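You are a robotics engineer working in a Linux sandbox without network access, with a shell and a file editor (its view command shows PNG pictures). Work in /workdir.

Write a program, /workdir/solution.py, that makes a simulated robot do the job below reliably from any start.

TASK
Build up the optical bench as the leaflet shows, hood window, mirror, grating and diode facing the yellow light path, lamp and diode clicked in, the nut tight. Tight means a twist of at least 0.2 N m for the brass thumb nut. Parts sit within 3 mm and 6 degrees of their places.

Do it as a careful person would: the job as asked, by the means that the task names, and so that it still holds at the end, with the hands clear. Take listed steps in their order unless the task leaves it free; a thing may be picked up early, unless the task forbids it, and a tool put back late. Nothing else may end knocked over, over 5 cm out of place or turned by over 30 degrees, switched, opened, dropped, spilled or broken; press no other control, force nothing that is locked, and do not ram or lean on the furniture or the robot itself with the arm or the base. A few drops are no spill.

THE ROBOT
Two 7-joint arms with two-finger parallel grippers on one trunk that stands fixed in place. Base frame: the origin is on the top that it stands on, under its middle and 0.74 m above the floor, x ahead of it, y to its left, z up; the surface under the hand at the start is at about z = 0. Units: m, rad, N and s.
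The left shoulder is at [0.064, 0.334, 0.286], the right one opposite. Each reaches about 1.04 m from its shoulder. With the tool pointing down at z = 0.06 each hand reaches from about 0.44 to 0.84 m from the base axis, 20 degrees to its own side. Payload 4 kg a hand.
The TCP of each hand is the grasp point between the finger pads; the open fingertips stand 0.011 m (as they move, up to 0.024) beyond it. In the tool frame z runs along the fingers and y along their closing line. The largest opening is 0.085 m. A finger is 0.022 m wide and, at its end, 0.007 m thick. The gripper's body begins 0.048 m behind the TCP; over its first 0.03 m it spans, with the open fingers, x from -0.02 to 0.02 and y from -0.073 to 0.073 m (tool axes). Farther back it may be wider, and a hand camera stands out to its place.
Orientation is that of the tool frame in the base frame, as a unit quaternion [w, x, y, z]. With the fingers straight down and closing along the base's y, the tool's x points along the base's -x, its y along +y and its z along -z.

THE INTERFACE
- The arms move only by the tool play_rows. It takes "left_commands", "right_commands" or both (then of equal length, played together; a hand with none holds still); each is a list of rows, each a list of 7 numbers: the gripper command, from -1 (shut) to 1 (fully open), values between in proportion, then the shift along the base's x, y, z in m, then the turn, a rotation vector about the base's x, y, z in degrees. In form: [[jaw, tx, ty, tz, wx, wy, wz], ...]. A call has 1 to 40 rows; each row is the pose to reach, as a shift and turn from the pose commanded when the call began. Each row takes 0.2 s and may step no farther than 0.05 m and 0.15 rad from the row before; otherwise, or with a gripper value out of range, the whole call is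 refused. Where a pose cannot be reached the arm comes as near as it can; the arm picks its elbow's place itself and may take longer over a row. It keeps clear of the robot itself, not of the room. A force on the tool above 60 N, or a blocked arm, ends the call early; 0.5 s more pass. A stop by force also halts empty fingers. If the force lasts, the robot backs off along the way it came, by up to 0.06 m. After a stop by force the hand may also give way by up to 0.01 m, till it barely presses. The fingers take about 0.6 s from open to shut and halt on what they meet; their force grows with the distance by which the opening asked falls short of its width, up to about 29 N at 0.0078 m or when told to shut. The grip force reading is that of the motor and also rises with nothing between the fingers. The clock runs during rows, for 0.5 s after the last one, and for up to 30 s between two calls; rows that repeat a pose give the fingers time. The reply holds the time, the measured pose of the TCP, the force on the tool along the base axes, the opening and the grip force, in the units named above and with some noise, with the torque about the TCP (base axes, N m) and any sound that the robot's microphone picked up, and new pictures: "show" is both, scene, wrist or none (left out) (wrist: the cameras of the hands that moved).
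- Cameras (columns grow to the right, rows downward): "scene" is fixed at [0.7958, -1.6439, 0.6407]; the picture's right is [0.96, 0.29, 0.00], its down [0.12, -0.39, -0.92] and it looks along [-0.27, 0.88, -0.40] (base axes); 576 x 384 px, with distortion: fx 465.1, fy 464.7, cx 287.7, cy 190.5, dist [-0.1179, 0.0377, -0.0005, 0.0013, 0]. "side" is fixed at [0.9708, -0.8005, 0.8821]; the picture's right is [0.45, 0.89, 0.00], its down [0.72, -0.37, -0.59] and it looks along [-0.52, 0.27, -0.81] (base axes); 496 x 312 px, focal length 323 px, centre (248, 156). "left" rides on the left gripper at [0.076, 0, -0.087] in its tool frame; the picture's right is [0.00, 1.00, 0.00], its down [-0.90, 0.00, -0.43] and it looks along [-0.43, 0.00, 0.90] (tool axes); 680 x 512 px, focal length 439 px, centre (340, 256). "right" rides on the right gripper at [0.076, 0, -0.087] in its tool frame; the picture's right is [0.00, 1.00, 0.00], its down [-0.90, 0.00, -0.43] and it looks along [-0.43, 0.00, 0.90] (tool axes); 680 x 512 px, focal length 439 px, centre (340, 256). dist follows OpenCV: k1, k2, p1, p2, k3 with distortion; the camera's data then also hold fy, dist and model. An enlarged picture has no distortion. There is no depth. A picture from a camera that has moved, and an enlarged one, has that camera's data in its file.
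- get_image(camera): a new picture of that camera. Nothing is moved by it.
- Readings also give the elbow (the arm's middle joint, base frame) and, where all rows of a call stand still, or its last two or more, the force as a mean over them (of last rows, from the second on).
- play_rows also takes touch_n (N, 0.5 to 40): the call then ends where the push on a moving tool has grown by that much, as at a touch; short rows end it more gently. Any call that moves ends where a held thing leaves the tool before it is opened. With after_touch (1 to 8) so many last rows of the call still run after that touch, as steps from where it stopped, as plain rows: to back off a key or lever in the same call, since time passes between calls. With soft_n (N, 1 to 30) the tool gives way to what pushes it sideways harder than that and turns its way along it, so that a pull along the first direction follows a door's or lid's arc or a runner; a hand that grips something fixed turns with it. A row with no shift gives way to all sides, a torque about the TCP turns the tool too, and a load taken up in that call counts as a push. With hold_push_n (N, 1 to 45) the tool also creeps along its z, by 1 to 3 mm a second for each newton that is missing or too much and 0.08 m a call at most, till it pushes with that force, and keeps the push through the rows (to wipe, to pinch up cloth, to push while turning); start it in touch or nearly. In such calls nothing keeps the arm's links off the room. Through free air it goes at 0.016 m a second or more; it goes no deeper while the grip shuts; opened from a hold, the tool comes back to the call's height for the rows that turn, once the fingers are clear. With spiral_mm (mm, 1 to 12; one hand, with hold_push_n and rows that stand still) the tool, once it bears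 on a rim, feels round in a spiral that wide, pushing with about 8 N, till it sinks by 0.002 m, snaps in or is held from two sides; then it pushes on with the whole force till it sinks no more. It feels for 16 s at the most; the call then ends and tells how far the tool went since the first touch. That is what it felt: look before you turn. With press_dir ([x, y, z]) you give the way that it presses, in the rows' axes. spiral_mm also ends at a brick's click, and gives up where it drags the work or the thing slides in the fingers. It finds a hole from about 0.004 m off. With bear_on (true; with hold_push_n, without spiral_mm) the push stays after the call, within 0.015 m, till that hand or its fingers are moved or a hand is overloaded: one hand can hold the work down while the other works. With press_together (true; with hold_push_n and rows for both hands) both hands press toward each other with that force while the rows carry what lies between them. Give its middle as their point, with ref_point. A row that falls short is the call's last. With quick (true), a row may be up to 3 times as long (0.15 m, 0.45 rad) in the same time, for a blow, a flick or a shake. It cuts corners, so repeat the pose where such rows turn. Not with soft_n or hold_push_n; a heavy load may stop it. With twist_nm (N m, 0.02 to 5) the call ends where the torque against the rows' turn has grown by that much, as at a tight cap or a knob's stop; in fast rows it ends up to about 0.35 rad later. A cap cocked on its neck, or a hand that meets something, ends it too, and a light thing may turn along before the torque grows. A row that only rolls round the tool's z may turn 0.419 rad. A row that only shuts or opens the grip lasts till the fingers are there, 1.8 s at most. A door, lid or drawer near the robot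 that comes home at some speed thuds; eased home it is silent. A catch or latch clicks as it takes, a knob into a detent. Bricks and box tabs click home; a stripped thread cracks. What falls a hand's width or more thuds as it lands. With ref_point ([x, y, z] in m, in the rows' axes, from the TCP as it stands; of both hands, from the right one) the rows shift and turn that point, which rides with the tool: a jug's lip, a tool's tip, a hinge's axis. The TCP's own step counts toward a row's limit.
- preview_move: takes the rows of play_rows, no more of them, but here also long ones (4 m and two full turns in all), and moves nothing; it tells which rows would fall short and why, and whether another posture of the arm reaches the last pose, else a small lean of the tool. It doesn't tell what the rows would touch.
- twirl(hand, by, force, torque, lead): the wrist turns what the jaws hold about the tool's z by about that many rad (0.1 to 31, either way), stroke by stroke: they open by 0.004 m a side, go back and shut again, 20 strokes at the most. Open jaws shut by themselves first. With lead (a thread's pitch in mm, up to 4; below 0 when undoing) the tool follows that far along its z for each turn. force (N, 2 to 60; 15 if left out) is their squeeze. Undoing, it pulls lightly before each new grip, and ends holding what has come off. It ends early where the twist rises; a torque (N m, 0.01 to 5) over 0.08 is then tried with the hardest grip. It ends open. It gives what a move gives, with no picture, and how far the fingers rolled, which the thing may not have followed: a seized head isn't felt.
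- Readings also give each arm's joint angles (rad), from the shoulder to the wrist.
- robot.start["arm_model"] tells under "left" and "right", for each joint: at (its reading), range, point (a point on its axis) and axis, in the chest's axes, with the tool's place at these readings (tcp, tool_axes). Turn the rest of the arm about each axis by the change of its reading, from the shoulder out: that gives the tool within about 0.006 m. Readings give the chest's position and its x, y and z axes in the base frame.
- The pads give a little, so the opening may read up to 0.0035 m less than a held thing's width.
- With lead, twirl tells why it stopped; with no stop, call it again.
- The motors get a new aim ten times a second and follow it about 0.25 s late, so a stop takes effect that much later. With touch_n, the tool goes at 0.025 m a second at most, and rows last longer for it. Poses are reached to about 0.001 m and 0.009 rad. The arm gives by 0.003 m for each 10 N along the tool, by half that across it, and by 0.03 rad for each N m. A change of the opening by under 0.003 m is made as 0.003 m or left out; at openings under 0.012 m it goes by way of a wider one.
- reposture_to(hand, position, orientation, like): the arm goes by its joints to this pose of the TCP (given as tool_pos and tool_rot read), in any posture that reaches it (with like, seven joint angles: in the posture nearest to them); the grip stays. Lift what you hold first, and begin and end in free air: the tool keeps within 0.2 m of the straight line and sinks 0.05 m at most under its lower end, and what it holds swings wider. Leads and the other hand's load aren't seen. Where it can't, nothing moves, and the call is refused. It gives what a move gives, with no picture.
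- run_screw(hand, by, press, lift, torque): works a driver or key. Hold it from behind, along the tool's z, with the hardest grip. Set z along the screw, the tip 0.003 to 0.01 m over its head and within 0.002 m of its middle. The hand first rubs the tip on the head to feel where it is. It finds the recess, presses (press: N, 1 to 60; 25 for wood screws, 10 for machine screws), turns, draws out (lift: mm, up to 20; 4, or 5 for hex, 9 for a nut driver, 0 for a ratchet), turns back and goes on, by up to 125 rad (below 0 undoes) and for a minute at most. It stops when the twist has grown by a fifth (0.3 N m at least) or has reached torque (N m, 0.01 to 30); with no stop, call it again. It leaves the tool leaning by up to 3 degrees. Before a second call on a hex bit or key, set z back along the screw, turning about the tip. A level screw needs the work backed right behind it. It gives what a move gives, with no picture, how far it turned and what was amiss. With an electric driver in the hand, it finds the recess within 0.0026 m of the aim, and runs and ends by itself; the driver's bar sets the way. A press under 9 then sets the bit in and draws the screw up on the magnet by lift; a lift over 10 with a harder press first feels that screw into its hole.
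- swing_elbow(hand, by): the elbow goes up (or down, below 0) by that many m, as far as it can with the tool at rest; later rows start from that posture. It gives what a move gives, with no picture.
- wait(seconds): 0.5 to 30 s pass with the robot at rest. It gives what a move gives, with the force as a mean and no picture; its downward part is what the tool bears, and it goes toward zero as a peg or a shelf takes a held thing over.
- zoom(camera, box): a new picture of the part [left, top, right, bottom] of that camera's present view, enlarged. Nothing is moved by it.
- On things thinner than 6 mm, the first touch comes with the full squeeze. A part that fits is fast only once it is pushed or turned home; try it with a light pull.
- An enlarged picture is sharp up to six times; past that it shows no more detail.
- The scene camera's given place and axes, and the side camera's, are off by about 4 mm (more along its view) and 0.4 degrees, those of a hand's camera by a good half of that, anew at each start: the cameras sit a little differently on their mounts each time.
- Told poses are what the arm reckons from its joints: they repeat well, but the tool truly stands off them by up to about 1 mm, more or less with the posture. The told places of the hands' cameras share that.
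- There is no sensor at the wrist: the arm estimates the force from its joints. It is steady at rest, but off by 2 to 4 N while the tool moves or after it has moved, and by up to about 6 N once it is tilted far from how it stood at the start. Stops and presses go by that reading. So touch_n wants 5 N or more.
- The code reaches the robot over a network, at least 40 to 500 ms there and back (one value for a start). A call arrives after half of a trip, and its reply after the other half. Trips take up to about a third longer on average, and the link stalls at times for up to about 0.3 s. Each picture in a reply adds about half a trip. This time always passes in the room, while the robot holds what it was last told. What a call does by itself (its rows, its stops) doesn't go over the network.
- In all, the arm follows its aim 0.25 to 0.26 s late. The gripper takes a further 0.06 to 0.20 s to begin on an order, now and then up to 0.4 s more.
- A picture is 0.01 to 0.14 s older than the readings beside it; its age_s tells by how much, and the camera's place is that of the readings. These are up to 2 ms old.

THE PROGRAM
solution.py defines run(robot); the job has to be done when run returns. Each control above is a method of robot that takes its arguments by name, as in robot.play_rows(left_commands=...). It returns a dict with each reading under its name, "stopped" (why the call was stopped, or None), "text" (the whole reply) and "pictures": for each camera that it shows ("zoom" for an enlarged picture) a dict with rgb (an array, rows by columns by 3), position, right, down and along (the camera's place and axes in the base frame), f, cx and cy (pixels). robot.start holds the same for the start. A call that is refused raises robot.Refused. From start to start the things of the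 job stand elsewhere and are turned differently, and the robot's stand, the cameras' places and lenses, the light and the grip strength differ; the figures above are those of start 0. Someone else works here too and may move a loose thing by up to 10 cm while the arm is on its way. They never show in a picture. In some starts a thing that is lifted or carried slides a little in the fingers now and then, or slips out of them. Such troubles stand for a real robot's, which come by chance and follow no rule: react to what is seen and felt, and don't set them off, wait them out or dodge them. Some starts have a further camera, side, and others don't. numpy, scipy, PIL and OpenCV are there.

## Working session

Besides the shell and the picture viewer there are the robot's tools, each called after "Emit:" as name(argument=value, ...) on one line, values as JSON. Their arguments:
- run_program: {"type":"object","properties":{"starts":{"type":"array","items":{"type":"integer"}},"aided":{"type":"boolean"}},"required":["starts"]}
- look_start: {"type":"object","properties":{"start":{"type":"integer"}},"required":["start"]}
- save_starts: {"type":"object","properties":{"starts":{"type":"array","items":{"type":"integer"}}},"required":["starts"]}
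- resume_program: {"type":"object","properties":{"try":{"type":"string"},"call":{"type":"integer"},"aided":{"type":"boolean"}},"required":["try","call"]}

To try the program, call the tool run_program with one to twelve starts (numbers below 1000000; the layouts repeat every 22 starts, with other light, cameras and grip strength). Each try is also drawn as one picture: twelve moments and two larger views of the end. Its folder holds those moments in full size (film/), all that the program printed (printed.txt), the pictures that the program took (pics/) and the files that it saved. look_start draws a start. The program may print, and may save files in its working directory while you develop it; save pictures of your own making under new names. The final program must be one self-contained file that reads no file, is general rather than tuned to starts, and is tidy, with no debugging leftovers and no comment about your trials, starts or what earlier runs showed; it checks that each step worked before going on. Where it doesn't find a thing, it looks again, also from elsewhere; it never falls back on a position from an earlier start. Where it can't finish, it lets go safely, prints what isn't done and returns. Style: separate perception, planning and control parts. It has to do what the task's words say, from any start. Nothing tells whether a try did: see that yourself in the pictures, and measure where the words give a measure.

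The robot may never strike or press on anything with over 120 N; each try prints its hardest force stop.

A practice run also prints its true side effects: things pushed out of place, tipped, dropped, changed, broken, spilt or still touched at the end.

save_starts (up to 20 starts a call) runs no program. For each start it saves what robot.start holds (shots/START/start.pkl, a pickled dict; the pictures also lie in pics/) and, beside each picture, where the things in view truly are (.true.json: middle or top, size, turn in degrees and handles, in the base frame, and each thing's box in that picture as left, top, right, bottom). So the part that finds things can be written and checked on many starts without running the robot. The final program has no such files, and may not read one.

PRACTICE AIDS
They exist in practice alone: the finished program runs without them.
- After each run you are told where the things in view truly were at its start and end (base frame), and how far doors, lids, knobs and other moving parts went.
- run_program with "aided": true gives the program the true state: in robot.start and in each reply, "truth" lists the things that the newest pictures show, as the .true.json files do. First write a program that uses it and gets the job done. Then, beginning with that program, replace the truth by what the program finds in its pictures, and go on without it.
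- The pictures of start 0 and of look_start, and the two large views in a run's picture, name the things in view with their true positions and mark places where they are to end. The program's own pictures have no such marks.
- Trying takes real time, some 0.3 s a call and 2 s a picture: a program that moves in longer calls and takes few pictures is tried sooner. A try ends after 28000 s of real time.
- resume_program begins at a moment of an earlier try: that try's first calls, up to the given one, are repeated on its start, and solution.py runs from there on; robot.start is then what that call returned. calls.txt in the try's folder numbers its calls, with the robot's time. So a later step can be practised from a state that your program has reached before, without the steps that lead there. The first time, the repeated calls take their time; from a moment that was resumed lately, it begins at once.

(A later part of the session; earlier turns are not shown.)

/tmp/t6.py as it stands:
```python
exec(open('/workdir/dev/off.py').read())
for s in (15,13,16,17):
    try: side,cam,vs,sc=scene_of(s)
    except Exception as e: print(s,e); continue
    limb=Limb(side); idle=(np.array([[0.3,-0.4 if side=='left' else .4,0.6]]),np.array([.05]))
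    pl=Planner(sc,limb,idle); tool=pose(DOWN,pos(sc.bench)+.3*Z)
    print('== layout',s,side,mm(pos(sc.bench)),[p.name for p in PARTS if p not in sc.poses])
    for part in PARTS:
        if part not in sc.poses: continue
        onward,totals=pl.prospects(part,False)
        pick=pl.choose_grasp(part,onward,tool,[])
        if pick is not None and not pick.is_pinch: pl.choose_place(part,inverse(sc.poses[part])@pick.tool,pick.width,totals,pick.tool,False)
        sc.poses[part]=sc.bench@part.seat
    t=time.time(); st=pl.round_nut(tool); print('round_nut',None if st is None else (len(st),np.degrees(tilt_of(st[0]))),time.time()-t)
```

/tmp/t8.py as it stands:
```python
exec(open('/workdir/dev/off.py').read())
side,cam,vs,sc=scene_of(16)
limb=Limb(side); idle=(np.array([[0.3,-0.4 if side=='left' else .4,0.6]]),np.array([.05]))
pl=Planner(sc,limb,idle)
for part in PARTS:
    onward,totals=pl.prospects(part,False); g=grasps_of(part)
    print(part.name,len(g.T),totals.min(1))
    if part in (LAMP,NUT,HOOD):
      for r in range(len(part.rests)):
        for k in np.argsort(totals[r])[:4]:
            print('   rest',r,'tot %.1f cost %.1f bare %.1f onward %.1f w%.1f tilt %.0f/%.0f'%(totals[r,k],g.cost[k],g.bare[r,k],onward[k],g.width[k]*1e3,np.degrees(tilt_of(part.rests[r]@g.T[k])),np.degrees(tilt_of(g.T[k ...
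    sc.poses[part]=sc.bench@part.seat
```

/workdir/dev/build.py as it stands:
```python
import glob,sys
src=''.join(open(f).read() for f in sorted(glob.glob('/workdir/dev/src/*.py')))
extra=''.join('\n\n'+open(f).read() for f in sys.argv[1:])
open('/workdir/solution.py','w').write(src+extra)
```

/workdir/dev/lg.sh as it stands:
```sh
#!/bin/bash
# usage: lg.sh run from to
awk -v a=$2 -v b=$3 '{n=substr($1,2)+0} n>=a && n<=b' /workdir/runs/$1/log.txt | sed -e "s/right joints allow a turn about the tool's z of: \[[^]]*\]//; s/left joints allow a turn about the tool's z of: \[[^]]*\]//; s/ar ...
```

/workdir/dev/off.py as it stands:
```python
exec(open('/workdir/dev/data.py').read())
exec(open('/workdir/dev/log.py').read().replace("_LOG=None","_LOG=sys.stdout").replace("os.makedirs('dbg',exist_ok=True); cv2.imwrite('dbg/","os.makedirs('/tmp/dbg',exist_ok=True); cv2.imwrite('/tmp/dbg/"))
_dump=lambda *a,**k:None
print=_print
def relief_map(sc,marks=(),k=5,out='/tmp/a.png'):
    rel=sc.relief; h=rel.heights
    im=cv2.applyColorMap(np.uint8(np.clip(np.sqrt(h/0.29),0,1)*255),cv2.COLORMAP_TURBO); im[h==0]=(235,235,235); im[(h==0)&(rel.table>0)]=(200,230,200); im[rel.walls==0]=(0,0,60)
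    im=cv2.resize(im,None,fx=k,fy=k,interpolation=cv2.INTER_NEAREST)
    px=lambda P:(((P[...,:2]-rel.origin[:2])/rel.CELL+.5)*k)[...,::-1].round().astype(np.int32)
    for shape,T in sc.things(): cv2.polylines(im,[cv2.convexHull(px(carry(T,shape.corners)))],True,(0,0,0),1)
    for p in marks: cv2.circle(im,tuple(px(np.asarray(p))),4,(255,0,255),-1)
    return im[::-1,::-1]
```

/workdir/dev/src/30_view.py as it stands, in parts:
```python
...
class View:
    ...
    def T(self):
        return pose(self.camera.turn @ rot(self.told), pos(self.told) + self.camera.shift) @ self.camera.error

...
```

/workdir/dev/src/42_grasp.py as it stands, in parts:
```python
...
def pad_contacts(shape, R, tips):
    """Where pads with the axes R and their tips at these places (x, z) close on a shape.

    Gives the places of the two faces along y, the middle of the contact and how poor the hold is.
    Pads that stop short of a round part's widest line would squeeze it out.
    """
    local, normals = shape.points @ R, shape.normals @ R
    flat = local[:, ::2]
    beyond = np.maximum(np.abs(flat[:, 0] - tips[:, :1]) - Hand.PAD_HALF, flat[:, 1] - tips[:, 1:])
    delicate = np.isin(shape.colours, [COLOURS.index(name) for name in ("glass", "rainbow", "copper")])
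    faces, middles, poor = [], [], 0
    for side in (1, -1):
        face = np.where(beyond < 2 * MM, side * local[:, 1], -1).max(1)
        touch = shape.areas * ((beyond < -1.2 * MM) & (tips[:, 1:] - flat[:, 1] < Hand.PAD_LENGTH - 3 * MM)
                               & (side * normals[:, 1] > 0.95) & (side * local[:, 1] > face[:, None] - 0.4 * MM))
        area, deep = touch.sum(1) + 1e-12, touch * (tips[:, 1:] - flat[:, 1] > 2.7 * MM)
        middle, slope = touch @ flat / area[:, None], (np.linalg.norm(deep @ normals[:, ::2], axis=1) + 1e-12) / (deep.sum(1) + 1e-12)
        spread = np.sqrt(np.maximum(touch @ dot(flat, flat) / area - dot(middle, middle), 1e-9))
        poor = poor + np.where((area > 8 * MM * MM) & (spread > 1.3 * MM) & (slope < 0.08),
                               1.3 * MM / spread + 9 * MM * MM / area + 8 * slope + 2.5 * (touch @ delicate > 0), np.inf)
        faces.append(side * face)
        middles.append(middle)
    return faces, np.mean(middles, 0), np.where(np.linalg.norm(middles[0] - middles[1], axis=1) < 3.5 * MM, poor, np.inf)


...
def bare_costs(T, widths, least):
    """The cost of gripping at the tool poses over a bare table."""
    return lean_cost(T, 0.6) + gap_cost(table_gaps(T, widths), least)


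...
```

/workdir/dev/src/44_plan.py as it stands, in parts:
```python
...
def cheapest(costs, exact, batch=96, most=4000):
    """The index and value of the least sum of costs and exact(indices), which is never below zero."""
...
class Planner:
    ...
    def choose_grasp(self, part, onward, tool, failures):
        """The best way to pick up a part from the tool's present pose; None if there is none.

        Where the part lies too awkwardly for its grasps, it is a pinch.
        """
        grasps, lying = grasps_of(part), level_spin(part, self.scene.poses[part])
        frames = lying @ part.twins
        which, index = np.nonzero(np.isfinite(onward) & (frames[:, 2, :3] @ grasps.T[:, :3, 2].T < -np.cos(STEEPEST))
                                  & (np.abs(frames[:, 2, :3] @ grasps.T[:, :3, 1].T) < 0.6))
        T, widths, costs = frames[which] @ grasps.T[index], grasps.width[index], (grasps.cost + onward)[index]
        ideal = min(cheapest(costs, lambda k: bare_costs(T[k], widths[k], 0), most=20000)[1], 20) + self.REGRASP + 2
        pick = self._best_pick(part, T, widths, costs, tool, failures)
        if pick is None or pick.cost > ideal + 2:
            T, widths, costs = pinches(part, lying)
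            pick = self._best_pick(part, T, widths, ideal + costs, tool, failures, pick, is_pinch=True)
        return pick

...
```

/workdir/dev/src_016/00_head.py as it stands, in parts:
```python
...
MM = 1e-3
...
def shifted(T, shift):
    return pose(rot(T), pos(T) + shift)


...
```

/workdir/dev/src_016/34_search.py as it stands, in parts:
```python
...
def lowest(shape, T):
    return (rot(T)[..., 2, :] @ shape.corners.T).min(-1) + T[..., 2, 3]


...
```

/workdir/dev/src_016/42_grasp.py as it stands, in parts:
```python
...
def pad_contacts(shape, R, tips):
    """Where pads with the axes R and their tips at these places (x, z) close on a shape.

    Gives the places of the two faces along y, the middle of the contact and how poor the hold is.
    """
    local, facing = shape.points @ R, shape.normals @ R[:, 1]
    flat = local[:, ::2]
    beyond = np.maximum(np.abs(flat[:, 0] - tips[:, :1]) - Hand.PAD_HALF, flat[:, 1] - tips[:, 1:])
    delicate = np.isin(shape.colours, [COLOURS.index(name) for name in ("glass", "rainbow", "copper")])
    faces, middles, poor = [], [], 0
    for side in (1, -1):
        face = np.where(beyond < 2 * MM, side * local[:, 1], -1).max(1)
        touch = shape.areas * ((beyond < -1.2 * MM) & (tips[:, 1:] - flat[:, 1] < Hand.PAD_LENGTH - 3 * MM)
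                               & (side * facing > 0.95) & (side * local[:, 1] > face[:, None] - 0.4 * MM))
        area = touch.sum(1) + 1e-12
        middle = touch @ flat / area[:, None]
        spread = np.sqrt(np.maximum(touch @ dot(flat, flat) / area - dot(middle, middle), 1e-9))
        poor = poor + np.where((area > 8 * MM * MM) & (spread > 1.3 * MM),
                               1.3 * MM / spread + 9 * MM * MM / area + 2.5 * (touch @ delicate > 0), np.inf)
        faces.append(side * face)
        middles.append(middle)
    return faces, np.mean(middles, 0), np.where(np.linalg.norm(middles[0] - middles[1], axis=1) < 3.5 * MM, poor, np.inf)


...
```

```bash
cd /workdir; grep -H "PRINT" runs/016_*/log.txt | cut -c6-140
```

```text
016_start22/log.txt:[293] PRINT The bench is built up.
016_start23/log.txt:[277] PRINT Trying again: the diode is not where it should be.
016_start23/log.txt:[410] PRINT The bench is built up.
016_start24/log.txt:[317] PRINT Trying again: the cell can't be gripped.
016_start24/log.txt:[342] PRINT Trying again: the fingers did not get hold of the cell.
016_start24/log.txt:[365] PRINT Trying again: the fingers did not get hold of the cell.
016_start24/log.txt:[388] PRINT Trying again: the fingers did not get hold of the cell.
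016_start24/log.txt:[411] PRINT Trying again: the fingers did not get hold of the cell.
016_start24/log.txt:[433] PRINT Trying again: the fingers did not get hold of the cell.
016_start24/log.txt:[514] PRINT Trying again: the nut is not tight yet.
016_start24/log.txt:[523] PRINT Trying again: the nut has left the hand.
016_start24/log.txt:[533] PRINT Trying again: the nut is not where it was.
016_start24/log.txt:[562] PRINT Trying again: the fingers did not get hold of the nut.
016_start24/log.txt:[580] PRINT Trying again: the nut is not where it was.
016_start24/log.txt:[609] PRINT Trying again: the fingers did not get hold of the nut.
016_start24/log.txt:[621] PRINT Trying again: the nut is not where it was.
016_start24/log.txt:[638] PRINT Trying again: a move fell short: stopped (right hand): the held thing left the tool; the commanded pose
016_start24/log.txt:[666] PRINT Trying again: the nut is nowhere to be seen.
016_start24/log.txt:[667] PRINT Not done: nut
016_start25/log.txt:[291] PRINT Trying again: the nut is not where it should be.
016_start25/log.txt:[305] PRINT Trying again: the nut can't be gripped.
016_start25/log.txt:[312] PRINT Trying again: the nut can't be gripped.
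016_start25/log.txt:[319] PRINT Trying again: the nut can't be gripped.
016_start25/log.txt:[325] PRINT Trying again: the nut can't be gripped.
016_start25/log.txt:[333] PRINT Trying again: the nut can't be gripped.
016_start25/log.txt:[339] PRINT Trying again: the nut can't be gripped.
016_start25/log.txt:[345] PRINT Trying again: the nut can't be gripped.
016_start25/log.txt:[351] PRINT Trying again: the nut can't be gripped.
016_start25/log.txt:[359] PRINT Trying again: the nut can't be gripped.
016_start25/log.txt:[365] PRINT Trying again: the nut can't be gripped.
016_start25/log.txt:[371] PRINT Trying again: the nut can't be gripped.
016_start25/log.txt:[377] PRINT Trying again: the nut can't be gripped.
016_start25/log.txt:[378] PRINT Not done: nut
016_start26/log.txt:[283] PRINT Trying again: a move fell short: stopped (right hand): the held thing left the tool; the commanded pose
016_start26/log.txt:[349] PRINT The bench is built up.
016_start27/log.txt:[368] PRINT The bench is built up.
016_start28/log.txt:[403] PRINT The bench is built up.
016_start29/log.txt:[139] PRINT Trying again: a move fell short: stopped (right hand): the held thing left the tool; the commanded pose
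016_start29/log.txt:[175] PRINT Trying again: a move fell short: stopped (right hand): the held thing left the tool; the commanded pose
016_start29/log.txt:[219] PRINT Trying again: the slit is not where it should be.
016_start29/log.txt:[274] PRINT Trying again: the slit does not sit right.
016_start29/log.txt:[390] PRINT Trying again: the cell is not where it was.
016_start29/log.txt:[415] PRINT Trying again: a move fell short: None.
016_start29/log.txt:[435] PRINT Trying again: the cell has left the hand.
016_start29/log.txt:[453] PRINT Trying again: a move fell short: None.
016_start29/log.txt:[473] PRINT Trying again: the cell has left the hand.
016_start29/log.txt:[541] PRINT Trying again: the nut is not tight yet.
016_start29/log.txt:[557] PRINT Trying again: a move fell short: stopped (right hand): the held thing left the tool; the commanded pose
016_start29/log.txt:[585] PRINT Trying again: the nut is nowhere to be seen.
016_start29/log.txt:[606] PRINT Trying again: the nut is nowhere to be seen.
016_start29/log.txt:[629] PRINT Trying again: the nut is nowhere to be seen.
016_start29/log.txt:[649] PRINT Trying again: the nut is nowhere to be seen.
016_start29/log.txt:[669] PRINT Trying again: the nut is nowhere to be seen.
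016_start29/log.txt:[689] PRINT Trying again: the nut is nowhere to be seen.
016_start29/log.txt:[709] PRINT Trying again: the nut is nowhere to be seen.
016_start29/log.txt:[729] PRINT Trying again: the nut is nowhere to be seen.
016_start29/log.txt:[749] PRINT Trying again: the nut is nowhere to be seen.
016_start29/log.txt:[770] PRINT Trying again: the nut is nowhere to be seen.
016_start29/log.txt:[791] PRINT Trying again: the nut is nowhere to be seen.
016_start29/log.txt:[792] PRINT Not done: nut
```

```bash
cd /workdir; python3 - <<'E'
p='/workdir/dev/src/42_grasp.py'
s=open(p).read()
old='''        area, deep = touch.sum(1) + 1e-12, touch * (tips[:, 1:] - flat[:, 1] > 2.7 * MM)
        middle, slope = touch @ flat / area[:, None], (np.linalg.norm(deep @ normals[:, ::2], axis=1) + 1e-12) / (deep.sum(1) + 1e-12)
'''
new='''        area = touch.sum(1) + 1e-12
        middle, slope = touch @ flat / area[:, None], np.linalg.norm(touch @ normals[:, ::2], axis=1) / area
'''
assert old in s
s=s.replace(old,new).replace("(slope < 0.08)","(slope < 0.1)").replace("+ 8 * slope ","+ 5 * slope ")
open(p,'w').write(s)
E
OMP_NUM_THREADS=1 python3 /tmp/t8.py; dev/lg.sh 016_start24 514 640 150 | grep -v "go q\|bench True"
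```

```text
lamp 2350 [7.49]
   rest 0 tot 7.5 cost 2.3 bare 1.6 onward 0.6 w26.0 tilt 64/30 [-0.3  0.  15.1]
   rest 0 tot 7.6 cost 2.8 bare 0.9 onward 0.8 w26.0 tilt 57/38 [ 0.3  0.  16.9]
   rest 0 tot 7.7 cost 2.8 bare 1.2 onward 0.7 w26.0 tilt 57/38 [ 2.3  0.  18.4]
   rest 0 tot 8.2 cost 2.8 bare 1.9 onward 0.4 w26.0 tilt 64/30 [ 1.1  0.  17.7]
hood 5130 [3.68 5.18 5.18]
   rest 0 tot 3.7 cost 0.7 bare 0.0 onward 0.0 w45.3 tilt 0/0 [-0. -0. 38.]
   rest 0 tot 3.7 cost 0.7 bare 0.0 onward 0.0 w45.3 tilt 0/0 [ 0.   0.1 34. ]
   rest 0 tot 3.7 cost 0.7 bare 0.0 onward 0.0 w45.3 tilt 0/0 [ 0.   0.1 38. ]
   rest 0 tot 3.7 cost 0.7 bare 0.0 onward 0.0 w45.3 tilt 0/0 [ 0.  -0.1 38. ]
   rest 1 tot 5.2 cost 0.8 bare 0.9 onward 0.4 w45.3 tilt 56/30 [ 3.6  6.3 35.8]
   rest 1 tot 5.3 cost 1.0 bare 0.9 onward 0.4 w45.3 tilt 56/30 [ 2.6  4.6 39.3]
   rest 1 tot 5.4 cost 1.0 bare 0.9 onward 0.5 w45.3 tilt 56/30 [ 1.6  2.8 42.7]
   rest 1 tot 5.4 cost 1.0 bare 1.0 onward 0.4 w45.3 tilt 57/30 [ 0.8  3.1 42.7]
   rest 2 tot 5.2 cost 0.8 bare 0.9 onward 0.4 w45.3 tilt 56/30 [ 3.7 -6.4 35.9]
   rest 2 tot 5.3 cost 0.9 bare 0.9 onward 0.4 w45.3 tilt 56/30 [ 2.7 -4.7 39.4]
   rest 2 tot 5.4 cost 1.0 bare 0.9 onward 0.4 w45.3 tilt 56/30 [ 1.7 -3.  42.8]
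   rest 2 tot 5.4 cost 1.1 bare 0.9 onward 0.4 w45.3 tilt 56/30 [ 3.8 -6.5 49.8]
lens 11325 [3.5  5.49 5.53 5.4  5.41]
slit 10276 [ 3.6  13.39 13.39  5.42  5.42]
mirror 8847 [3.52 8.61 5.78 6.33 6.33]
grating 10011 [3.48 5.28 5.31 7.77 7.53]
diode 5382 [4.34 8.82 6.01 7.41]
cell 9385 [3.63 7.71 7.73 5.98]
nut 2640 [4.1  6.53]
   rest 0 tot 4.1 cost 1.1 bare 0.0 onward 0.0 w25.1 tilt 0/0 [-0.  -0.   3.5]
   rest 0 tot 4.1 cost 1.1 bare 0.0 onward 0.0 w25.1 tilt 0/0 [-0.  -0.   3.5]
   rest 0 tot 4.2 cost 1.2 bare 0.0 onward 0.0 w25.1 tilt 0/0 [-2.5 -0.   3.5]
   rest 0 tot 4.2 cost 1.2 bare 0.0 onward 0.0 w25.1 tilt 0/0 [-2.5 -0.   3.5]
   rest 1 tot 6.5 cost 2.0 bare 1.1 onward 0.4 w25.1 tilt 60/30 [ 0.2 -0.   8.7]
   rest 1 tot 6.6 cost 2.1 bare 1.1 onward 0.5 w25.1 tilt 60/30 [-2.  -0.   7.5]
   rest 1 tot 6.6 cost 1.8 bare 1.2 onward 0.6 w25.1 tilt 60/30 [ 1.  -0.   7.4]
   rest 1 tot 6.8 cost 2.0 bare 0.8 onward 1.0 w25.1 tilt 52/38 [ 0.6 -0.   8.2]
[514]  review nut m0.77 [-2.3 -1.7 -3.8] 28.7deg misfit [-2.2  1.2  2.6] 27.9
[514] PRINT Trying again: the nut is not tight yet.
[514] grasp nut w25 sp9 cost 2.0 tilt 20/8 0.0s
[515]   grip 34.1 -> 34.4 F [ 4.1  1.1 -0.1]
[518]  follow nut True m1.55 [0.8 0.9 0. ] 18.2deg low 50.2 misfit [-1.   0.9  2.6] 10.8
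[518] grasp nut w25 sp9 cost 1.4 tilt 18/8 0.2s
[521]   move touch=8 off [ 0.5 -0.2 -0.1] F [-1.2 -0.3  4. ] w34.4 
[522]   grip 0.0 -> 26.0 F [-0.7  0.9  3.2]
[523]   TEXT  | stopped in row 7 (right hand): the held thing left the tool; the commanded pose is now the measured one
[523]   move  off [ 0.3 -0.7  1. ] F [-0.2  0.7  2.2] w0.0 the held thing left the tool; 
[523] PRINT Trying again: the nut has left the hand.
[523] == search nut t1627
[524]   grip 85.2 -> 85.3 F [-0.2 -0.8  0.6]
[530] find nut ([ 558.7, -613.5,   36.3]), [-0.06, -0.04,  1.  ])) 1.4s
[530] grasp nut w25 sp9 cost 1.8 tilt 4/0 0.0s
[531]   grip 34.1 -> 34.4 F [0.6 2.7 1.4]
[533]  follow nut False m0.33 [0. 0. 0.] 0.0deg low 28.3 
[533] PRINT Trying again: the nut is not where it was.
[533] == search nut t1650
[534]   grip 85.2 -> 84.8 F [1.4 1.7 0.3]
[540] find nut ([ 492.8, -567.7,   35.1]), [-0.45,  0.89,  0.09])) 1.7s
[540] grasp nut w15 sp9 cost 7.9 tilt 16/90 0.5s
[540] == inspect nut t1661
[546]  bench False s0.19 [0. 0. 0.] 0.00deg z-0.1
[546]  review nut m0.57 [ 1.8  4.8 -1. ] 163.7deg 
[546] grasp nut w15 sp6 cost 10.4 tilt 10/90 1.9s
[547]   grip 20.5 -> 20.0 F [-0.6  2.2  1.7]
[549]  follow nut True m0.54 [ 4.1 -2.2 -0. ] 9.4deg low 21.4 
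[549] grasp nut w15 sp6 cost 9.7 tilt 5/90 1.6s
[552]   move touch=8 off [ 0.1 -0.1 -0.3] F [ 2.1 -0.1  2.3] w20.0 
[553]   grip 0.0 -> 6.4 F [ 1.9 -1.4  1.4]
[554]   grip 20.5 -> 20.9 F [ 1.8 -0.3  0.5]
[555] == inspect nut t1700
[556]   grip 85.2 -> 84.8 F [2.5 1.  1.3]
[562]  bench False s0.21 [0. 0. 0.] 0.00deg z-0.1
[562]  review nut m0.48 [-3.1  1.  -0.1] 13.0deg 
[562] PRINT Trying again: the fingers did not get hold of the nut.
[562] grasp nut w15 sp6 cost 11.1 tilt 10/90 2.2s
[562] == inspect nut t1710
[568]  bench False s0.15 [0. 0. 0.] 0.00deg z-0.1
[568]  review nut m0.48 [-2.   0.5  2.7] 8.0deg 
[568] grasp nut w15 sp9 cost 9.6 tilt 20/90 2.0s
[569]   grip 24.0 -> 23.9 F [2.1 0.4 0.6]
[571]  follow nut True m0.46 [ 1.   3.8 -0. ] 2.1deg low 23.9 
[571] grasp nut w15 sp6 cost 11.3 tilt 21/90 3.2s
[572]   grip 20.5 -> 20.0 F [1.9 1.5 2. ]
[574]  follow nut True m0.51 [-1.5 -2.5  0. ] 13.6deg low 24.0 
[574] grasp nut w15 sp9 cost 8.4 tilt 15/90 0.9s
[575]   grip 24.0 -> 23.9 F [-0.2  0.   2.4]
[578]  follow nut True m0.46 [ 2.9 -2.2 -0. ] 10.0deg low 23.8 
[578] grasp nut w15 sp9 cost 9.0 tilt 18/90 1.4s
[580]  follow nut False m0.30 [0. 0. 0.] 0.0deg low 23.8 
[580] PRINT Trying again: the nut is not where it was.
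[580] == search nut t1756
[581]   grip 85.2 -> 85.3 F [2.3 0.3 0.1]
[587] find nut ([ 489.2, -559. ,   35.2]), [-0.97,  0.21,  0.14])) 1.9s
[587] grasp nut w15 sp6 cost 11.7 tilt 17/90 4.2s
[587] == inspect nut t1771
[593]  bench False s0.16 [0. 0. 0.] 0.00deg z-0.1
[593]  review nut m0.43 [ 4.2 -4.6  9.7] 1.8deg 
[593] grasp nut w15 sp9 cost 7.9 tilt 18/90 0.7s
[594]   grip 24.0 -> 24.4 F [-1.2 -0.4  1.9]
[596]  follow nut True m0.55 [ 1.2  1.4 -0.1] 8.3deg low 32.1 
[596] grasp nut w15 sp9 cost 7.9 tilt 16/90 0.6s
[599]   move touch=8 off [-0.2  0.   0.4] F [1.6 0.  1.6] w24.4 
[600]   grip 0.0 -> 6.4 F [-0.1 -2.8  1.4]
[601]   grip 24.0 -> 23.9 F [ 0.   0.1 -0.3]
[602] == inspect nut t1811
[603]   grip 85.2 -> 85.3 F [ 1.8 -0.2  1.3]
[609]  bench False s0.23 [0. 0. 0.] 0.00deg z-0.1
[609]  review nut m0.48 [ 0.4 -1.  -2.4] 156.5deg 
[609] PRINT Trying again: the fingers did not get hold of the nut.
[609] grasp nut w25 sp9 cost 7.0 tilt 32/52 0.3s
[609] == inspect nut t1823
[615]  bench False s0.17 [0. 0. 0.] 0.00deg z-0.1
[615]  review nut m0.58 [-0.7 -0.2 -4.8] 155.3deg 
[615] grasp nut w15 sp9 cost 7.7 tilt 16/90 0.6s
[616]   grip 24.0 -> 23.7 F [1.  1.5 2. ]
[618]  follow nut True m0.55 [ 2.1  0.  -0. ] 17.9deg low 25.0 
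[618] grasp nut w15 sp9 cost 9.1 tilt 16/90 1.2s
[621]  follow nut False m0.25 [0. 0. 0.] 0.0deg low 25.0 
[621] PRINT Trying again: the nut is not where it was.
[621] == search nut t1850
[622]   grip 85.2 -> 85.3 F [1.1 0.1 1.1]
[628] find nut ([ 555.9, -613.2,   55.5]), [-0.02,  0.04,  1.  ])) 0.4s
[628] grasp nut w25 sp9 cost 1.9 tilt 7/8 0.1s
[629]   grip 34.1 -> 34.9 F [-0.5  0.2  2.1]
[631]  follow nut True m1.61 [-0.6  0.1  0. ] 2.2deg low 48.0 misfit [ -0.4 -18.3  -0.8] 0.5
[631] grasp nut w25 sp9 cost 1.2 tilt 1/0 0.2s
[634]   move touch=8 off [0.2 0.1 0.4] F [1.4 2.2 1.4] w34.9 
[635]   grip 0.0 -> 25.6 F [1.9 1.7 1.4]
[637]  held nut m1.04 [1.7 0.3 1.8] rot [-4.1 23.7  3.6]
[637] place nut ('seat', 'tilt 24') 0.0s
[638]   TEXT stopped (right hand): the held thing left the tool; the commanded pose is now the measured one
[638] PRINT Trying again: a move fell short: stopped (right hand): the held thing left the tool; the commanded pose is now the measured one.
[638] == search nut t1891
[639]   grip 85.2 -> 84.8 F [1.1 0.4 0.8]
```

```bash
cd /workdir; python3 - <<'E'
p='/workdir/dev/src/44_plan.py'
s=open(p).read()
old='''        ideal = min(cheapest(costs, lambda k: bare_costs(T[k], widths[k], 0), most=20000)[1], 20) + self.REGRASP + 2
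'''
new='''        lowered = shifted(T, -lowest(part.shape, lying) * Z)
        ideal = min(cheapest(costs, lambda k: bare_costs(lowered[k], widths[k], 0), most=20000)[1], 20) + self.REGRASP + 2
'''
assert old in s
open(p,'w').write(s.replace(old,new))
E
sed -i 's/for s in (15,13,16,17):/for s in map(int,sys.argv[1:]):/' /tmp/t6.py; (OMP_NUM_THREADS=1 python3 /tmp/t6.py 0 1 2 3 4 5 6 7 8 > /tmp/o1.txt 2>&1 & OMP_NUM_THREADS=1 python3 /tmp/t6.py 9 10 11 12 13 14 15 16 17 > /tmp/o2.txt 2>&1; wait); cat /tmp/o1.txt /tmp/o2.txt | grep -E "==|PINCH|None|cost [1-9][0-9]\.|Error|round_nut \([2-9]|index"
```

```text
== layout 0 right [ 435.5 -565.3   -0.3] []
== layout 1 right [ 453.6 -654.8   -0.2] []
[0] grasp lamp w26 sp9 cost 10.3 tilt 15/90 0.1s
[0] grasp mirror w34 sp9 cost 10.0 tilt 8/98 0.2s
[0] grasp diode w14 sp9 cost 12.3 tilt 8/96 0.3s
== layout 2 right [ 491.9 -585.5    0.2] []
[0] grasp lamp w26 sp9 cost 10.1 tilt 15/90 0.1s
[0] grasp diode w14 sp9 cost 10.0 tilt 60/60 0.0s
[0] grasp cell w60 sp9 cost 9.5 tilt 50/61 PINCH 1.7s
== layout 3 right [ 454.4 -545.6    0. ] []
[0] grasp lamp w26 sp9 cost 10.2 tilt 10/90 0.2s
[0] grasp nut w25 sp5 cost 20.7 tilt 38/142 2.6s
== layout 4 right [ 437.  -550.1   -0.3] []
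[0] grasp diode w30 sp9 cost 11.8 tilt 8/105 0.2s
== layout 5 right [ 419.6 -566.2    0. ] []
[0] grasp hood w40 sp9 cost 10.1 tilt 45/135 0.0s
[0] grasp cell w53 sp9 cost 10.3 tilt 35/60 0.2s
== layout 6 right [ 476.1 -533.7   -0.4] []
[0] grasp lamp w26 sp9 cost 10.0 tilt 12/90 0.0s
[0] grasp diode w14 sp9 cost 13.0 tilt 17/116 0.1s
== layout 7 right [ 476.1 -622.7   -0.6] []
[0] grasp cell w53 sp9 cost 10.6 tilt 52/53 0.1s
== layout 8 right [ 484.8 -513.7   -0. ] []
[0] grasp lamp w26 sp9 cost 10.0 tilt 12/105 0.1s
[0] grasp mirror w51 sp6 cost 20.8 tilt 30/61 PINCH 7.8s
== layout 9 right [ 495.1 -647.6   -0.2] []
[0] grasp diode w14 sp9 cost 10.1 tilt 53/52 0.1s
== layout 10 right [ 536.9 -600.6    0.1] []
[0] grasp diode w45 sp9 cost 14.6 tilt 30/91 PINCH 2.7s
[0] grasp cell w58 sp6 cost 14.6 tilt 50/50 PINCH 3.7s
== layout 11 right [ 485.3 -548.5    0.2] []
[0] grasp lamp w22 sp9 cost 10.0 tilt 38/53 0.1s
== layout 12 right [ 460.3 -554.4   -0.5] []
[0] grasp lamp w26 sp9 cost 10.1 tilt 7/98 0.1s
[0] grasp hood w53 sp6 cost 13.5 tilt 0/65 PINCH 1.8s
[0] grasp diode w14 sp9 cost 10.8 tilt 45/54 0.1s
== layout 13 left [464.1 533.9  -1.1] []
[0] grasp lamp w26 sp9 cost 10.3 tilt 0/90 0.1s
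== layout 14 right [ 404.5 -553.6   -0.9] []
[0] grasp diode w14 sp9 cost 12.9 tilt 16/103 0.4s
== layout 15 right [ 199.4 -390.9    0.9] []
[0] grasp lamp w26 sp9 cost 10.7 tilt 21/105 0.2s
[0] grasp diode w45 sp9 cost 28.7 tilt 0/97 PINCH 0.6s
round_nut (5, np.float64(37.242256683503506)) 0.25548386573791504
== layout 16 left [431.9 570.1  -0.1] []
[0] grasp diode w30 sp9 cost 12.1 tilt 11/97 0.2s
== layout 17 right [ 447.9 -593.1    0.1] []
[0] grasp lamp w26 sp9 cost 10.0 tilt 14/90 0.0s
[0] grasp diode w14 sp9 cost 12.4 tilt 12/96 0.2s
```

```bash
cd /workdir; python3 dev/build.py dev/log.py; python3 -c "import ast;ast.parse(open('solution.py').read())"; du -sh runs; df -h /workdir | tail -1
```

```text
2.3G	runs
/dev/vda        252G  3.9G   78G   5% /
```

Emit:
run_program(starts=[30,32,35,37,38,46,47,51])

```text
start 30: the program ran to its end; ended at 1237 s after 481 calls; force stops 0; side effects: none; picture: runs/017_start30/film.png
truly, at the start (base frame, m): optical bench middle [0.484, -0.515, 0.031], turned -51.0 degrees; red lens holder middle [0.182, -0.342, 0.02], turned -80.0 degrees; brass slit plate middle [0.372, -0.317, 0.028], turned 38.0 degrees; blue mirror holder middle [0.705, -0.761, 0.01], turned 132.0 degrees; green grating holder middle [0.583, -0.665, 0.028], turned -138.0 degrees; flow cell middle [0.674, -0.664, 0.025], turned -48.0 degrees; lamp hood middle [0.3, -0.232, 0.041], turned -13.0 degrees; diode board middle [0.641, -0.582, 0.012], turned 38.0 degrees; deuterium lamp middle [0.265, -0.441, 0.013], turned 44.0 degrees; brass thumb nut middle [0.686, -0.792, 0.008], turned 60.0 degrees; scrap tray middle [0.395, -0.143, 0.011], turned -45.0 degrees; optics leaflet middle [0.642, -0.348, 0.133], turned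 -45.0 degrees; pump leaflet middle [0.422, 0.21, 0.133], turned -45.0 degrees; lamp caddy middle [0.319, -0.301, 0.009], turned -52.0 degrees
truly, at the end (base frame, m): optical bench middle [0.411, -0.512, 0.031], turned -53.0 degrees; red lens holder middle [0.42, -0.47, 0.035], turned -54.0 degrees; brass slit plate middle [0.447, -0.507, 0.035], turned -53.0 degrees; blue mirror holder middle [0.482, -0.555, 0.035], turned 172.0 degrees; green grating holder middle [0.434, -0.59, 0.035], turned 83.0 degrees; flow cell middle [0.388, -0.536, 0.032], turned -52.0 degrees; lamp hood middle [0.389, -0.428, 0.048], turned -53.0 degrees; diode board middle [0.349, -0.479, 0.037], turned -53.0 degrees; deuterium lamp middle [0.387, -0.427, 0.044], turned -78.0 degrees; brass thumb nut middle [0.375, -0.547, 0.056], turned 114.0 degrees; lamp caddy middle [0.319, -0.301, 0.009], turned -52.0 degrees; optics leaflet middle [0.642, -0.348, 0.133], turned -45.0 degrees
Trying again: the lamp does not go into its seat.
Trying again: the diode is not where it was.
The bench is built up.
sim 1237s real 2350s cpu 155s 370MB

start 32: the program ran to its end; ended at 1025 s after 412 calls; force stops 0; side effects: none; picture: runs/017_start32/film.png
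truly, at the start (base frame, m): optical bench middle [0.537, -0.601, 0.031], turned -152.0 degrees; red lens holder middle [0.441, -0.491, 0.02], turned 0.0 degrees; brass slit plate middle [0.424, -0.395, 0.028], turned 54.0 degrees; blue mirror holder middle [0.666, -0.713, 0.028], turned 65.0 degrees; green grating holder middle [0.615, -0.797, 0.01], turned 78.0 degrees; flow cell middle [0.833, -0.774, 0.017], turned 37.0 degrees; lamp hood middle [0.318, -0.319, 0.041], turned -172.0 degrees; diode board middle [0.742, -0.874, 0.009], turned -45.0 degrees; deuterium lamp middle [0.26, -0.416, 0.017], turned -88.0 degrees; brass thumb nut middle [0.685, -0.663, 0.011], turned -55.0 degrees; pump leaflet middle [0.493, 0.139, 0.133], turned -45.0 degrees; steel head block middle [0.231, 0.064, 0.023], turned -45.0 degrees; wash housing middle [0.267, 0.1, 0.015], turned -45.0 degrees; clamp bar middle [0.197, 0.03, 0.013], turned -45.0 degrees; scrap tray middle [0.465, -0.214, 0.011], turned -45.0 degrees; dark parts board middle [0.197, 0.069, 0.007], turned -45.0 degrees
truly, at the end (base frame, m): optical bench middle [0.537, -0.6, 0.031], turned -152.0 degrees; red lens holder middle [0.576, -0.616, 0.035], turned 29.0 degrees; brass slit plate middle [0.536, -0.637, 0.035], turned 27.0 degrees; blue mirror holder middle [0.483, -0.663, 0.035], turned 73.0 degrees; green grating holder middle [0.455, -0.61, 0.035], turned -18.0 degrees; flow cell middle [0.516, -0.574, 0.032], turned -153.0 degrees; lamp hood middle [0.622, -0.591, 0.048], turned -152.0 degrees; diode board middle [0.58, -0.544, 0.037], turned -152.0 degrees; deuterium lamp middle [0.624, -0.591, 0.044], turned -104.0 degrees; brass thumb nut middle [0.508, -0.559, 0.056], turned 49.0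 degrees; optics leaflet middle [0.732, -0.412, 0.133], turned -43.0 degrees; mirror caddy middle [0.711, -0.766, 0.009], turned -46.0 degrees; manifold lid middle [0.918, -0.652, 0.028], turned -135.0 degrees
The bench is built up.
sim 1025s real 1827s cpu 130s 347MB

start 35: the program ran to its end; ended at 1034 s after 345 calls; force stops 0; side effects: none; picture: runs/017_start35/film.png
truly, at the start (base frame, m): optical bench middle [0.464, 0.534, 0.031], turned 53.0 degrees; red lens holder middle [0.581, 0.744, 0.02], turned 149.0 degrees; brass slit plate middle [0.674, 0.617, 0.028], turned -40.0 degrees; blue mirror holder middle [0.404, 0.341, 0.028], turned -154.0 degrees; green grating holder middle [0.291, 0.225, 0.02], turned 79.0 degrees; flow cell middle [0.345, 0.321, 0.025], turned -137.0 degrees; lamp hood middle [0.768, 0.809, 0.021], turned 136.0 degrees; diode board middle [0.169, 0.361, 0.006], turned -2.0 degrees; deuterium lamp middle [0.651, 0.684, 0.02], turned 26.0 degrees; brass thumb nut middle [0.247, 0.41, 0.008], turned 62.0 degrees; manifold tank middle [0.276, -0.026, 0.056], turned -135.0 degrees; manifold lid middle [0.409, 0.143, 0.028], turned 135.0 degrees; mirror caddy middle [0.328, 0.351, 0.009], turned -137.0 degrees; optics leaflet middle [0.675, 0.322, 0.133], turned -139.0 degrees; tube rack middle [0.214, 0.069, 0.038], turned -135.0 degrees; manifold leaflet middle [0.429, -0.217, 0.133], turned -135.0 degrees
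truly, at the end (base frame, m): optical bench middle [0.464, 0.534, 0.031], turned 53.0 degrees; red lens holder middle [0.422, 0.531, 0.035], turned -127.0 degrees; brass slit plate middle [0.45, 0.568, 0.035], turned -126.0 degrees; blue mirror holder middle [0.485, 0.614, 0.035], turned -82.0 degrees; green grating holder middle [0.533, 0.578, 0.035], turned -172.0 degrees; flow cell middle [0.494, 0.519, 0.032], turned 53.0 degrees; lamp hood middle [0.391, 0.49, 0.048], turned 52.0 degrees; diode board middle [0.45, 0.465, 0.037], turned 54.0 degrees; deuterium lamp middle [0.39, 0.487, 0.044], turned 80.0 degrees; brass thumb nut middle [0.508, 0.509, 0.056], turned -44.0 degrees; mirror caddy middle [0.327, 0.351, 0.009], turned -137.0 degrees
Trying again: the hood has left the hand.
The bench is built up.
sim 1034s real 1941s cpu 102s 345MB

start 37: the program ran to its end; ended at 1271 s after 553 calls; force stops 0; side effects: none; picture: runs/017_start37/film.png
truly, at the start (base frame, m): optical bench middle [0.2, -0.391, 0.031], turned -83.0 degrees; red lens holder middle [0.229, -0.237, 0.028], turned 63.0 degrees; brass slit plate middle [0.204, -0.207, 0.028], turned -1.0 degrees; blue mirror holder middle [0.214, -0.591, 0.028], turned 174.0 degrees; green grating holder middle [0.185, -0.776, 0.01], turned -113.0 degrees; flow cell middle [0.212, -0.651, 0.025], turned -96.0 degrees; lamp hood middle [0.162, 0.012, 0.025], turned -77.0 degrees; diode board middle [0.081, -0.717, 0.006], turned 77.0 degrees; deuterium lamp middle [0.299, -0.212, 0.013], turned 155.0 degrees; brass thumb nut middle [0.158, -0.545, 0.011], turned 142.0 degrees; scrap tray middle [0.378, -0.08, 0.011], turned -90.0 degrees; mirror caddy middle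 [0.178, -0.64, 0.009], turned -96.0 degrees; pump leaflet middle [0.647, 0.15, 0.133], turned -90.0 degrees; lamp caddy middle [0.173, -0.161, 0.009], turned -91.0 degrees; steel head block middle [0.408, 0.282, 0.023], turned -90.0 degrees; clamp bar middle [0.36, 0.282, 0.013], turned -90.0 degrees
truly, at the end (base frame, m): optical bench middle [0.2, -0.391, 0.031], turned -83.0 degrees; red lens holder middle [0.228, -0.359, 0.035], turned -83.0 degrees; brass slit plate middle [0.233, -0.404, 0.035], turned -83.0 degrees; blue mirror holder middle [0.239, -0.463, 0.035], turned 142.0 degrees; green grating holder middle [0.181, -0.471, 0.035], turned 53.0 degrees; flow cell middle [0.212, -0.651, 0.025], turned -96.0 degrees; lamp hood middle [0.222, -0.309, 0.048], turned -81.0 degrees; diode board middle [0.096, -0.751, 0.006], turned 28.0 degrees; deuterium lamp middle [0.221, -0.306, 0.044], turned 126.0 degrees; brass thumb nut middle [0.158, -0.545, 0.011], turned 142.0 degrees; mirror caddy middle [0.178, -0.64, 0.009], turned -96.0 degrees; manifold lid middle [0.388, -0.71, 0.028], turned 180.0 degrees
Trying again: no grip on the lens bears a close look.
Not done: diode, cell, nut
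sim 1270s real 2047s cpu 169s 351MB

start 38: the program ran to its end; ended at 865 s after 328 calls; force stops 0; side effects: none; picture: runs/017_start38/film.png
truly, at the start (base frame, m): optical bench middle [0.431, 0.571, 0.031], turned 147.0 degrees; red lens holder middle [0.532, 0.671, 0.02], turned -135.0 degrees; brass slit plate middle [0.697, 0.637, 0.028], turned -21.0 degrees; blue mirror holder middle [0.285, 0.457, 0.02], turned 111.0 degrees; green grating holder middle [0.212, 0.384, 0.02], turned 42.0 degrees; flow cell middle [0.408, 0.339, 0.02], turned -134.0 degrees; lamp hood middle [0.642, 0.579, 0.033], turned -171.0 degrees; diode board middle [0.267, 0.244, 0.01], turned -134.0 degrees; deuterium lamp middle [0.615, 0.748, 0.016], turned 97.0 degrees; brass thumb nut middle [0.357, 0.298, 0.008], turned 129.0 degrees; manifold tank middle [0.276, -0.026, 0.056], turned -135.0 degrees; manifold lid middle [0.409, 0.143, 0.028], turned 135.0 degrees; manifold leaflet middle [0.429, -0.217, 0.133], turned -135.0 degrees; mirror caddy middle [0.295, 0.348, 0.009], turned -135.0 degrees; tube rack middle [0.214, 0.069, 0.038], turned -135.0 degrees; optics leaflet middle [0.647, 0.349, 0.133], turned -135.0 degrees
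truly, at the end (base frame, m): optical bench middle [0.431, 0.571, 0.031], turned 147.0 degrees; red lens holder middle [0.437, 0.529, 0.035], turned 147.0 degrees; brass slit plate middle [0.398, 0.554, 0.035], turned -34.0 degrees; blue mirror holder middle [0.35, 0.587, 0.035], turned 13.0 degrees; green grating holder middle [0.383, 0.638, 0.035], turned -78.0 degrees; flow cell middle [0.445, 0.602, 0.032], turned 146.0 degrees; lamp hood middle [0.48, 0.501, 0.048], turned 147.0 degrees; diode board middle [0.501, 0.561, 0.037], turned 148.0 degrees; deuterium lamp middle [0.482, 0.499, 0.044], turned 105.0 degrees; brass thumb nut middle [0.454, 0.616, 0.056], turned 82.0 degrees; lamp caddy middle [0.683, 0.69, 0.009], turned -111.0 degrees
Trying again: the nut is not where it should be.
The bench is built up.
sim 865s real 1534s cpu 105s 363MB

start 46: the program ran to its end; ended at 1116 s after 406 calls; force stops 0; side effects: none; picture: runs/017_start46/film.png
truly, at the start (base frame, m): optical bench middle [0.492, -0.586, 0.031], turned 62.0 degrees; red lens holder middle [0.327, -0.469, 0.028], turned -92.0 degrees; brass slit plate middle [0.406, -0.423, 0.028], turned 51.0 degrees; blue mirror holder middle [0.74, -0.675, 0.02], turned -107.0 degrees; green grating holder middle [0.651, -0.681, 0.024], turned 47.0 degrees; flow cell middle [0.821, -0.798, 0.022], turned -158.0 degrees; lamp hood middle [0.198, -0.316, 0.021], turned -36.0 degrees; diode board middle [0.615, -0.774, 0.011], turned -151.0 degrees; deuterium lamp middle [0.417, -0.369, 0.013], turned -147.0 degrees; brass thumb nut middle [0.757, -0.851, 0.011], turned -10.0 degrees; lamp caddy middle [0.351, -0.42, 0.009], turned -39.0 degrees; pump leaflet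 middle [0.493, 0.139, 0.133], turned -45.0 degrees; steel head block middle [0.231, 0.064, 0.023], turned -45.0 degrees; wash housing middle [0.267, 0.1, 0.015], turned -45.0 degrees; optics leaflet middle [0.734, -0.405, 0.133], turned -37.0 degrees; scrap tray middle [0.465, -0.214, 0.011], turned -45.0 degrees
truly, at the end (base frame, m): optical bench middle [0.492, -0.586, 0.031], turned 62.0 degrees; red lens holder middle [0.451, -0.596, 0.035], turned -118.0 degrees; brass slit plate middle [0.473, -0.555, 0.035], turned 62.0 degrees; blue mirror holder middle [0.501, -0.503, 0.035], turned -74.0 degrees; green grating holder middle [0.553, -0.531, 0.035], turned -162.0 degrees; flow cell middle [0.525, -0.596, 0.032], turned 62.0 degrees; lamp hood middle [0.427, -0.642, 0.048], turned 63.0 degrees; diode board middle [0.489, -0.656, 0.037], turned 63.0 degrees; deuterium lamp middle [0.426, -0.643, 0.044], turned 49.0 degrees; brass thumb nut middle [0.539, -0.604, 0.056], turned 149.0 degrees; lamp caddy middle [0.351, -0.42, 0.009], turned -39.0 degrees
Trying again: stopped (right hand): the held thing left the tool; the commanded pose is now the measured one.
The bench is built up.
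sim 1116s real 1993s cpu 145s 346MB

start 47: the program ran to its end; ended at 903 s after 308 calls; force stops 0; side effects: none; picture: runs/017_start47/film.png
truly, at the start (base frame, m): optical bench middle [0.455, -0.546, 0.031], turned -40.0 degrees; red lens holder middle [0.385, -0.337, 0.02], turned 27.0 degrees; brass slit plate middle [0.321, -0.373, 0.028], turned 31.0 degrees; blue mirror holder middle [0.636, -0.571, 0.02], turned 133.0 degrees; green grating holder middle [0.639, -0.713, 0.028], turned -133.0 degrees; flow cell middle [0.689, -0.678, 0.025], turned -47.0 degrees; lamp hood middle [0.292, -0.27, 0.041], turned -51.0 degrees; diode board middle [0.537, -0.724, 0.006], turned -172.0 degrees; deuterium lamp middle [0.339, -0.309, 0.016], turned 38.0 degrees; brass thumb nut middle [0.786, -0.688, 0.008], turned -153.0 degrees; optics leaflet middle [0.652, -0.35, 0.133], turned -49.0 degrees; mirror caddy middle [0.658, -0.696, 0.009], turned -47.0 degrees; pump leaflet middle [0.422, 0.21, 0.133], turned -45.0 degrees; scrap tray middle [0.395, -0.143, 0.011], turned -45.0 degrees; lamp caddy middle [0.27, -0.351, 0.009], turned -59.0 degrees; manifold lid middle [0.847, -0.581, 0.028], turned -135.0 degrees
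truly, at the end (base frame, m): optical bench middle [0.454, -0.547, 0.031], turned -40.0 degrees; red lens holder middle [0.453, -0.504, 0.035], turned 139.0 degrees; brass slit plate middle [0.488, -0.533, 0.035], turned -41.0 degrees; blue mirror holder middle [0.532, -0.573, 0.035], turned -175.0 degrees; green grating holder middle [0.494, -0.619, 0.035], turned 95.0 degrees; flow cell middle [0.438, -0.576, 0.032], turned -41.0 degrees; lamp hood middle [0.414, -0.471, 0.048], turned -40.0 degrees; diode board middle [0.386, -0.528, 0.037], turned -41.0 degrees; deuterium lamp middle [0.412, -0.469, 0.044], turned -62.0 degrees; brass thumb nut middle [0.426, -0.589, 0.056], turned -128.0 degrees; optics leaflet middle [0.652, -0.35, 0.133], turned -49.0 degrees; lamp caddy middle [0.27, -0.351, 0.009], turned -59.0 degrees
The bench is built up.
sim 903s real 1621s cpu 107s 365MB

start 51: the program ran to its end; ended at 1359 s after 516 calls; force stops 0; side effects: none; picture: runs/017_start51/film.png
truly, at the start (base frame, m): optical bench middle [0.477, -0.624, 0.031], turned -49.0 degrees; red lens holder middle [0.246, -0.36, 0.007], turned -160.0 degrees; brass slit plate middle [0.397, -0.451, 0.028], turned 45.0 degrees; blue mirror holder middle [0.597, -0.736, 0.02], turned -162.0 degrees; green grating holder middle [0.67, -0.672, 0.02], turned -51.0 degrees; flow cell middle [0.824, -0.792, 0.017], turned 2.0 degrees; lamp hood middle [0.371, -0.289, 0.021], turned -44.0 degrees; diode board middle [0.691, -0.845, 0.016], turned -124.0 degrees; deuterium lamp middle [0.412, -0.422, 0.021], turned 133.0 degrees; brass thumb nut middle [0.725, -0.767, 0.012], turned -3.0 degrees; pump leaflet middle [0.493, 0.139, 0.133], turned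 -45.0 degrees; steel head block middle [0.231, 0.064, 0.023], turned -45.0 degrees; wash housing middle [0.267, 0.1, 0.015], turned -45.0 degrees; clamp bar middle [0.197, 0.03, 0.013], turned -45.0 degrees; scrap tray middle [0.465, -0.214, 0.011], turned -45.0 degrees; worn seal middle [0.175, -0.011, 0.013], turned -45.0 degrees
truly, at the end (base frame, m): optical bench middle [0.476, -0.624, 0.031], turned -50.0 degrees; red lens holder middle [0.483, -0.582, 0.035], turned 130.0 degrees; brass slit plate middle [0.512, -0.618, 0.035], turned -50.0 degrees; blue mirror holder middle [0.55, -0.662, 0.035], turned 176.0 degrees; green grating holder middle [0.505, -0.702, 0.035], turned 85.0 degrees; flow cell middle [0.455, -0.651, 0.032], turned -49.0 degrees; lamp hood middle [0.449, -0.544, 0.048], turned -50.0 degrees; diode board middle [0.412, -0.595, 0.037], turned -49.0 degrees; deuterium lamp middle [0.447, -0.541, 0.044], turned -160.0 degrees; brass thumb nut middle [0.442, -0.661, 0.056], turned 141.0 degrees; optics leaflet middle [0.741, -0.394, 0.133], turned -44.0 degrees; lamp caddy middle [0.343, -0.442, 0.009], turned -45.0 degrees
Trying again: stopped (right hand): the held thing left the tool; the commanded pose is now the measured one.
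Trying again: the lens has left the hand.
Trying again: stopped (right hand): the held thing left the tool; the commanded pose is now the measured one.
Trying again: the nut has left the hand.
Trying again: the nut has left the hand.
Trying again: the nut is not where it was.
The bench is built up.
sim 1359s real 2420s cpu 156s 346MB
```

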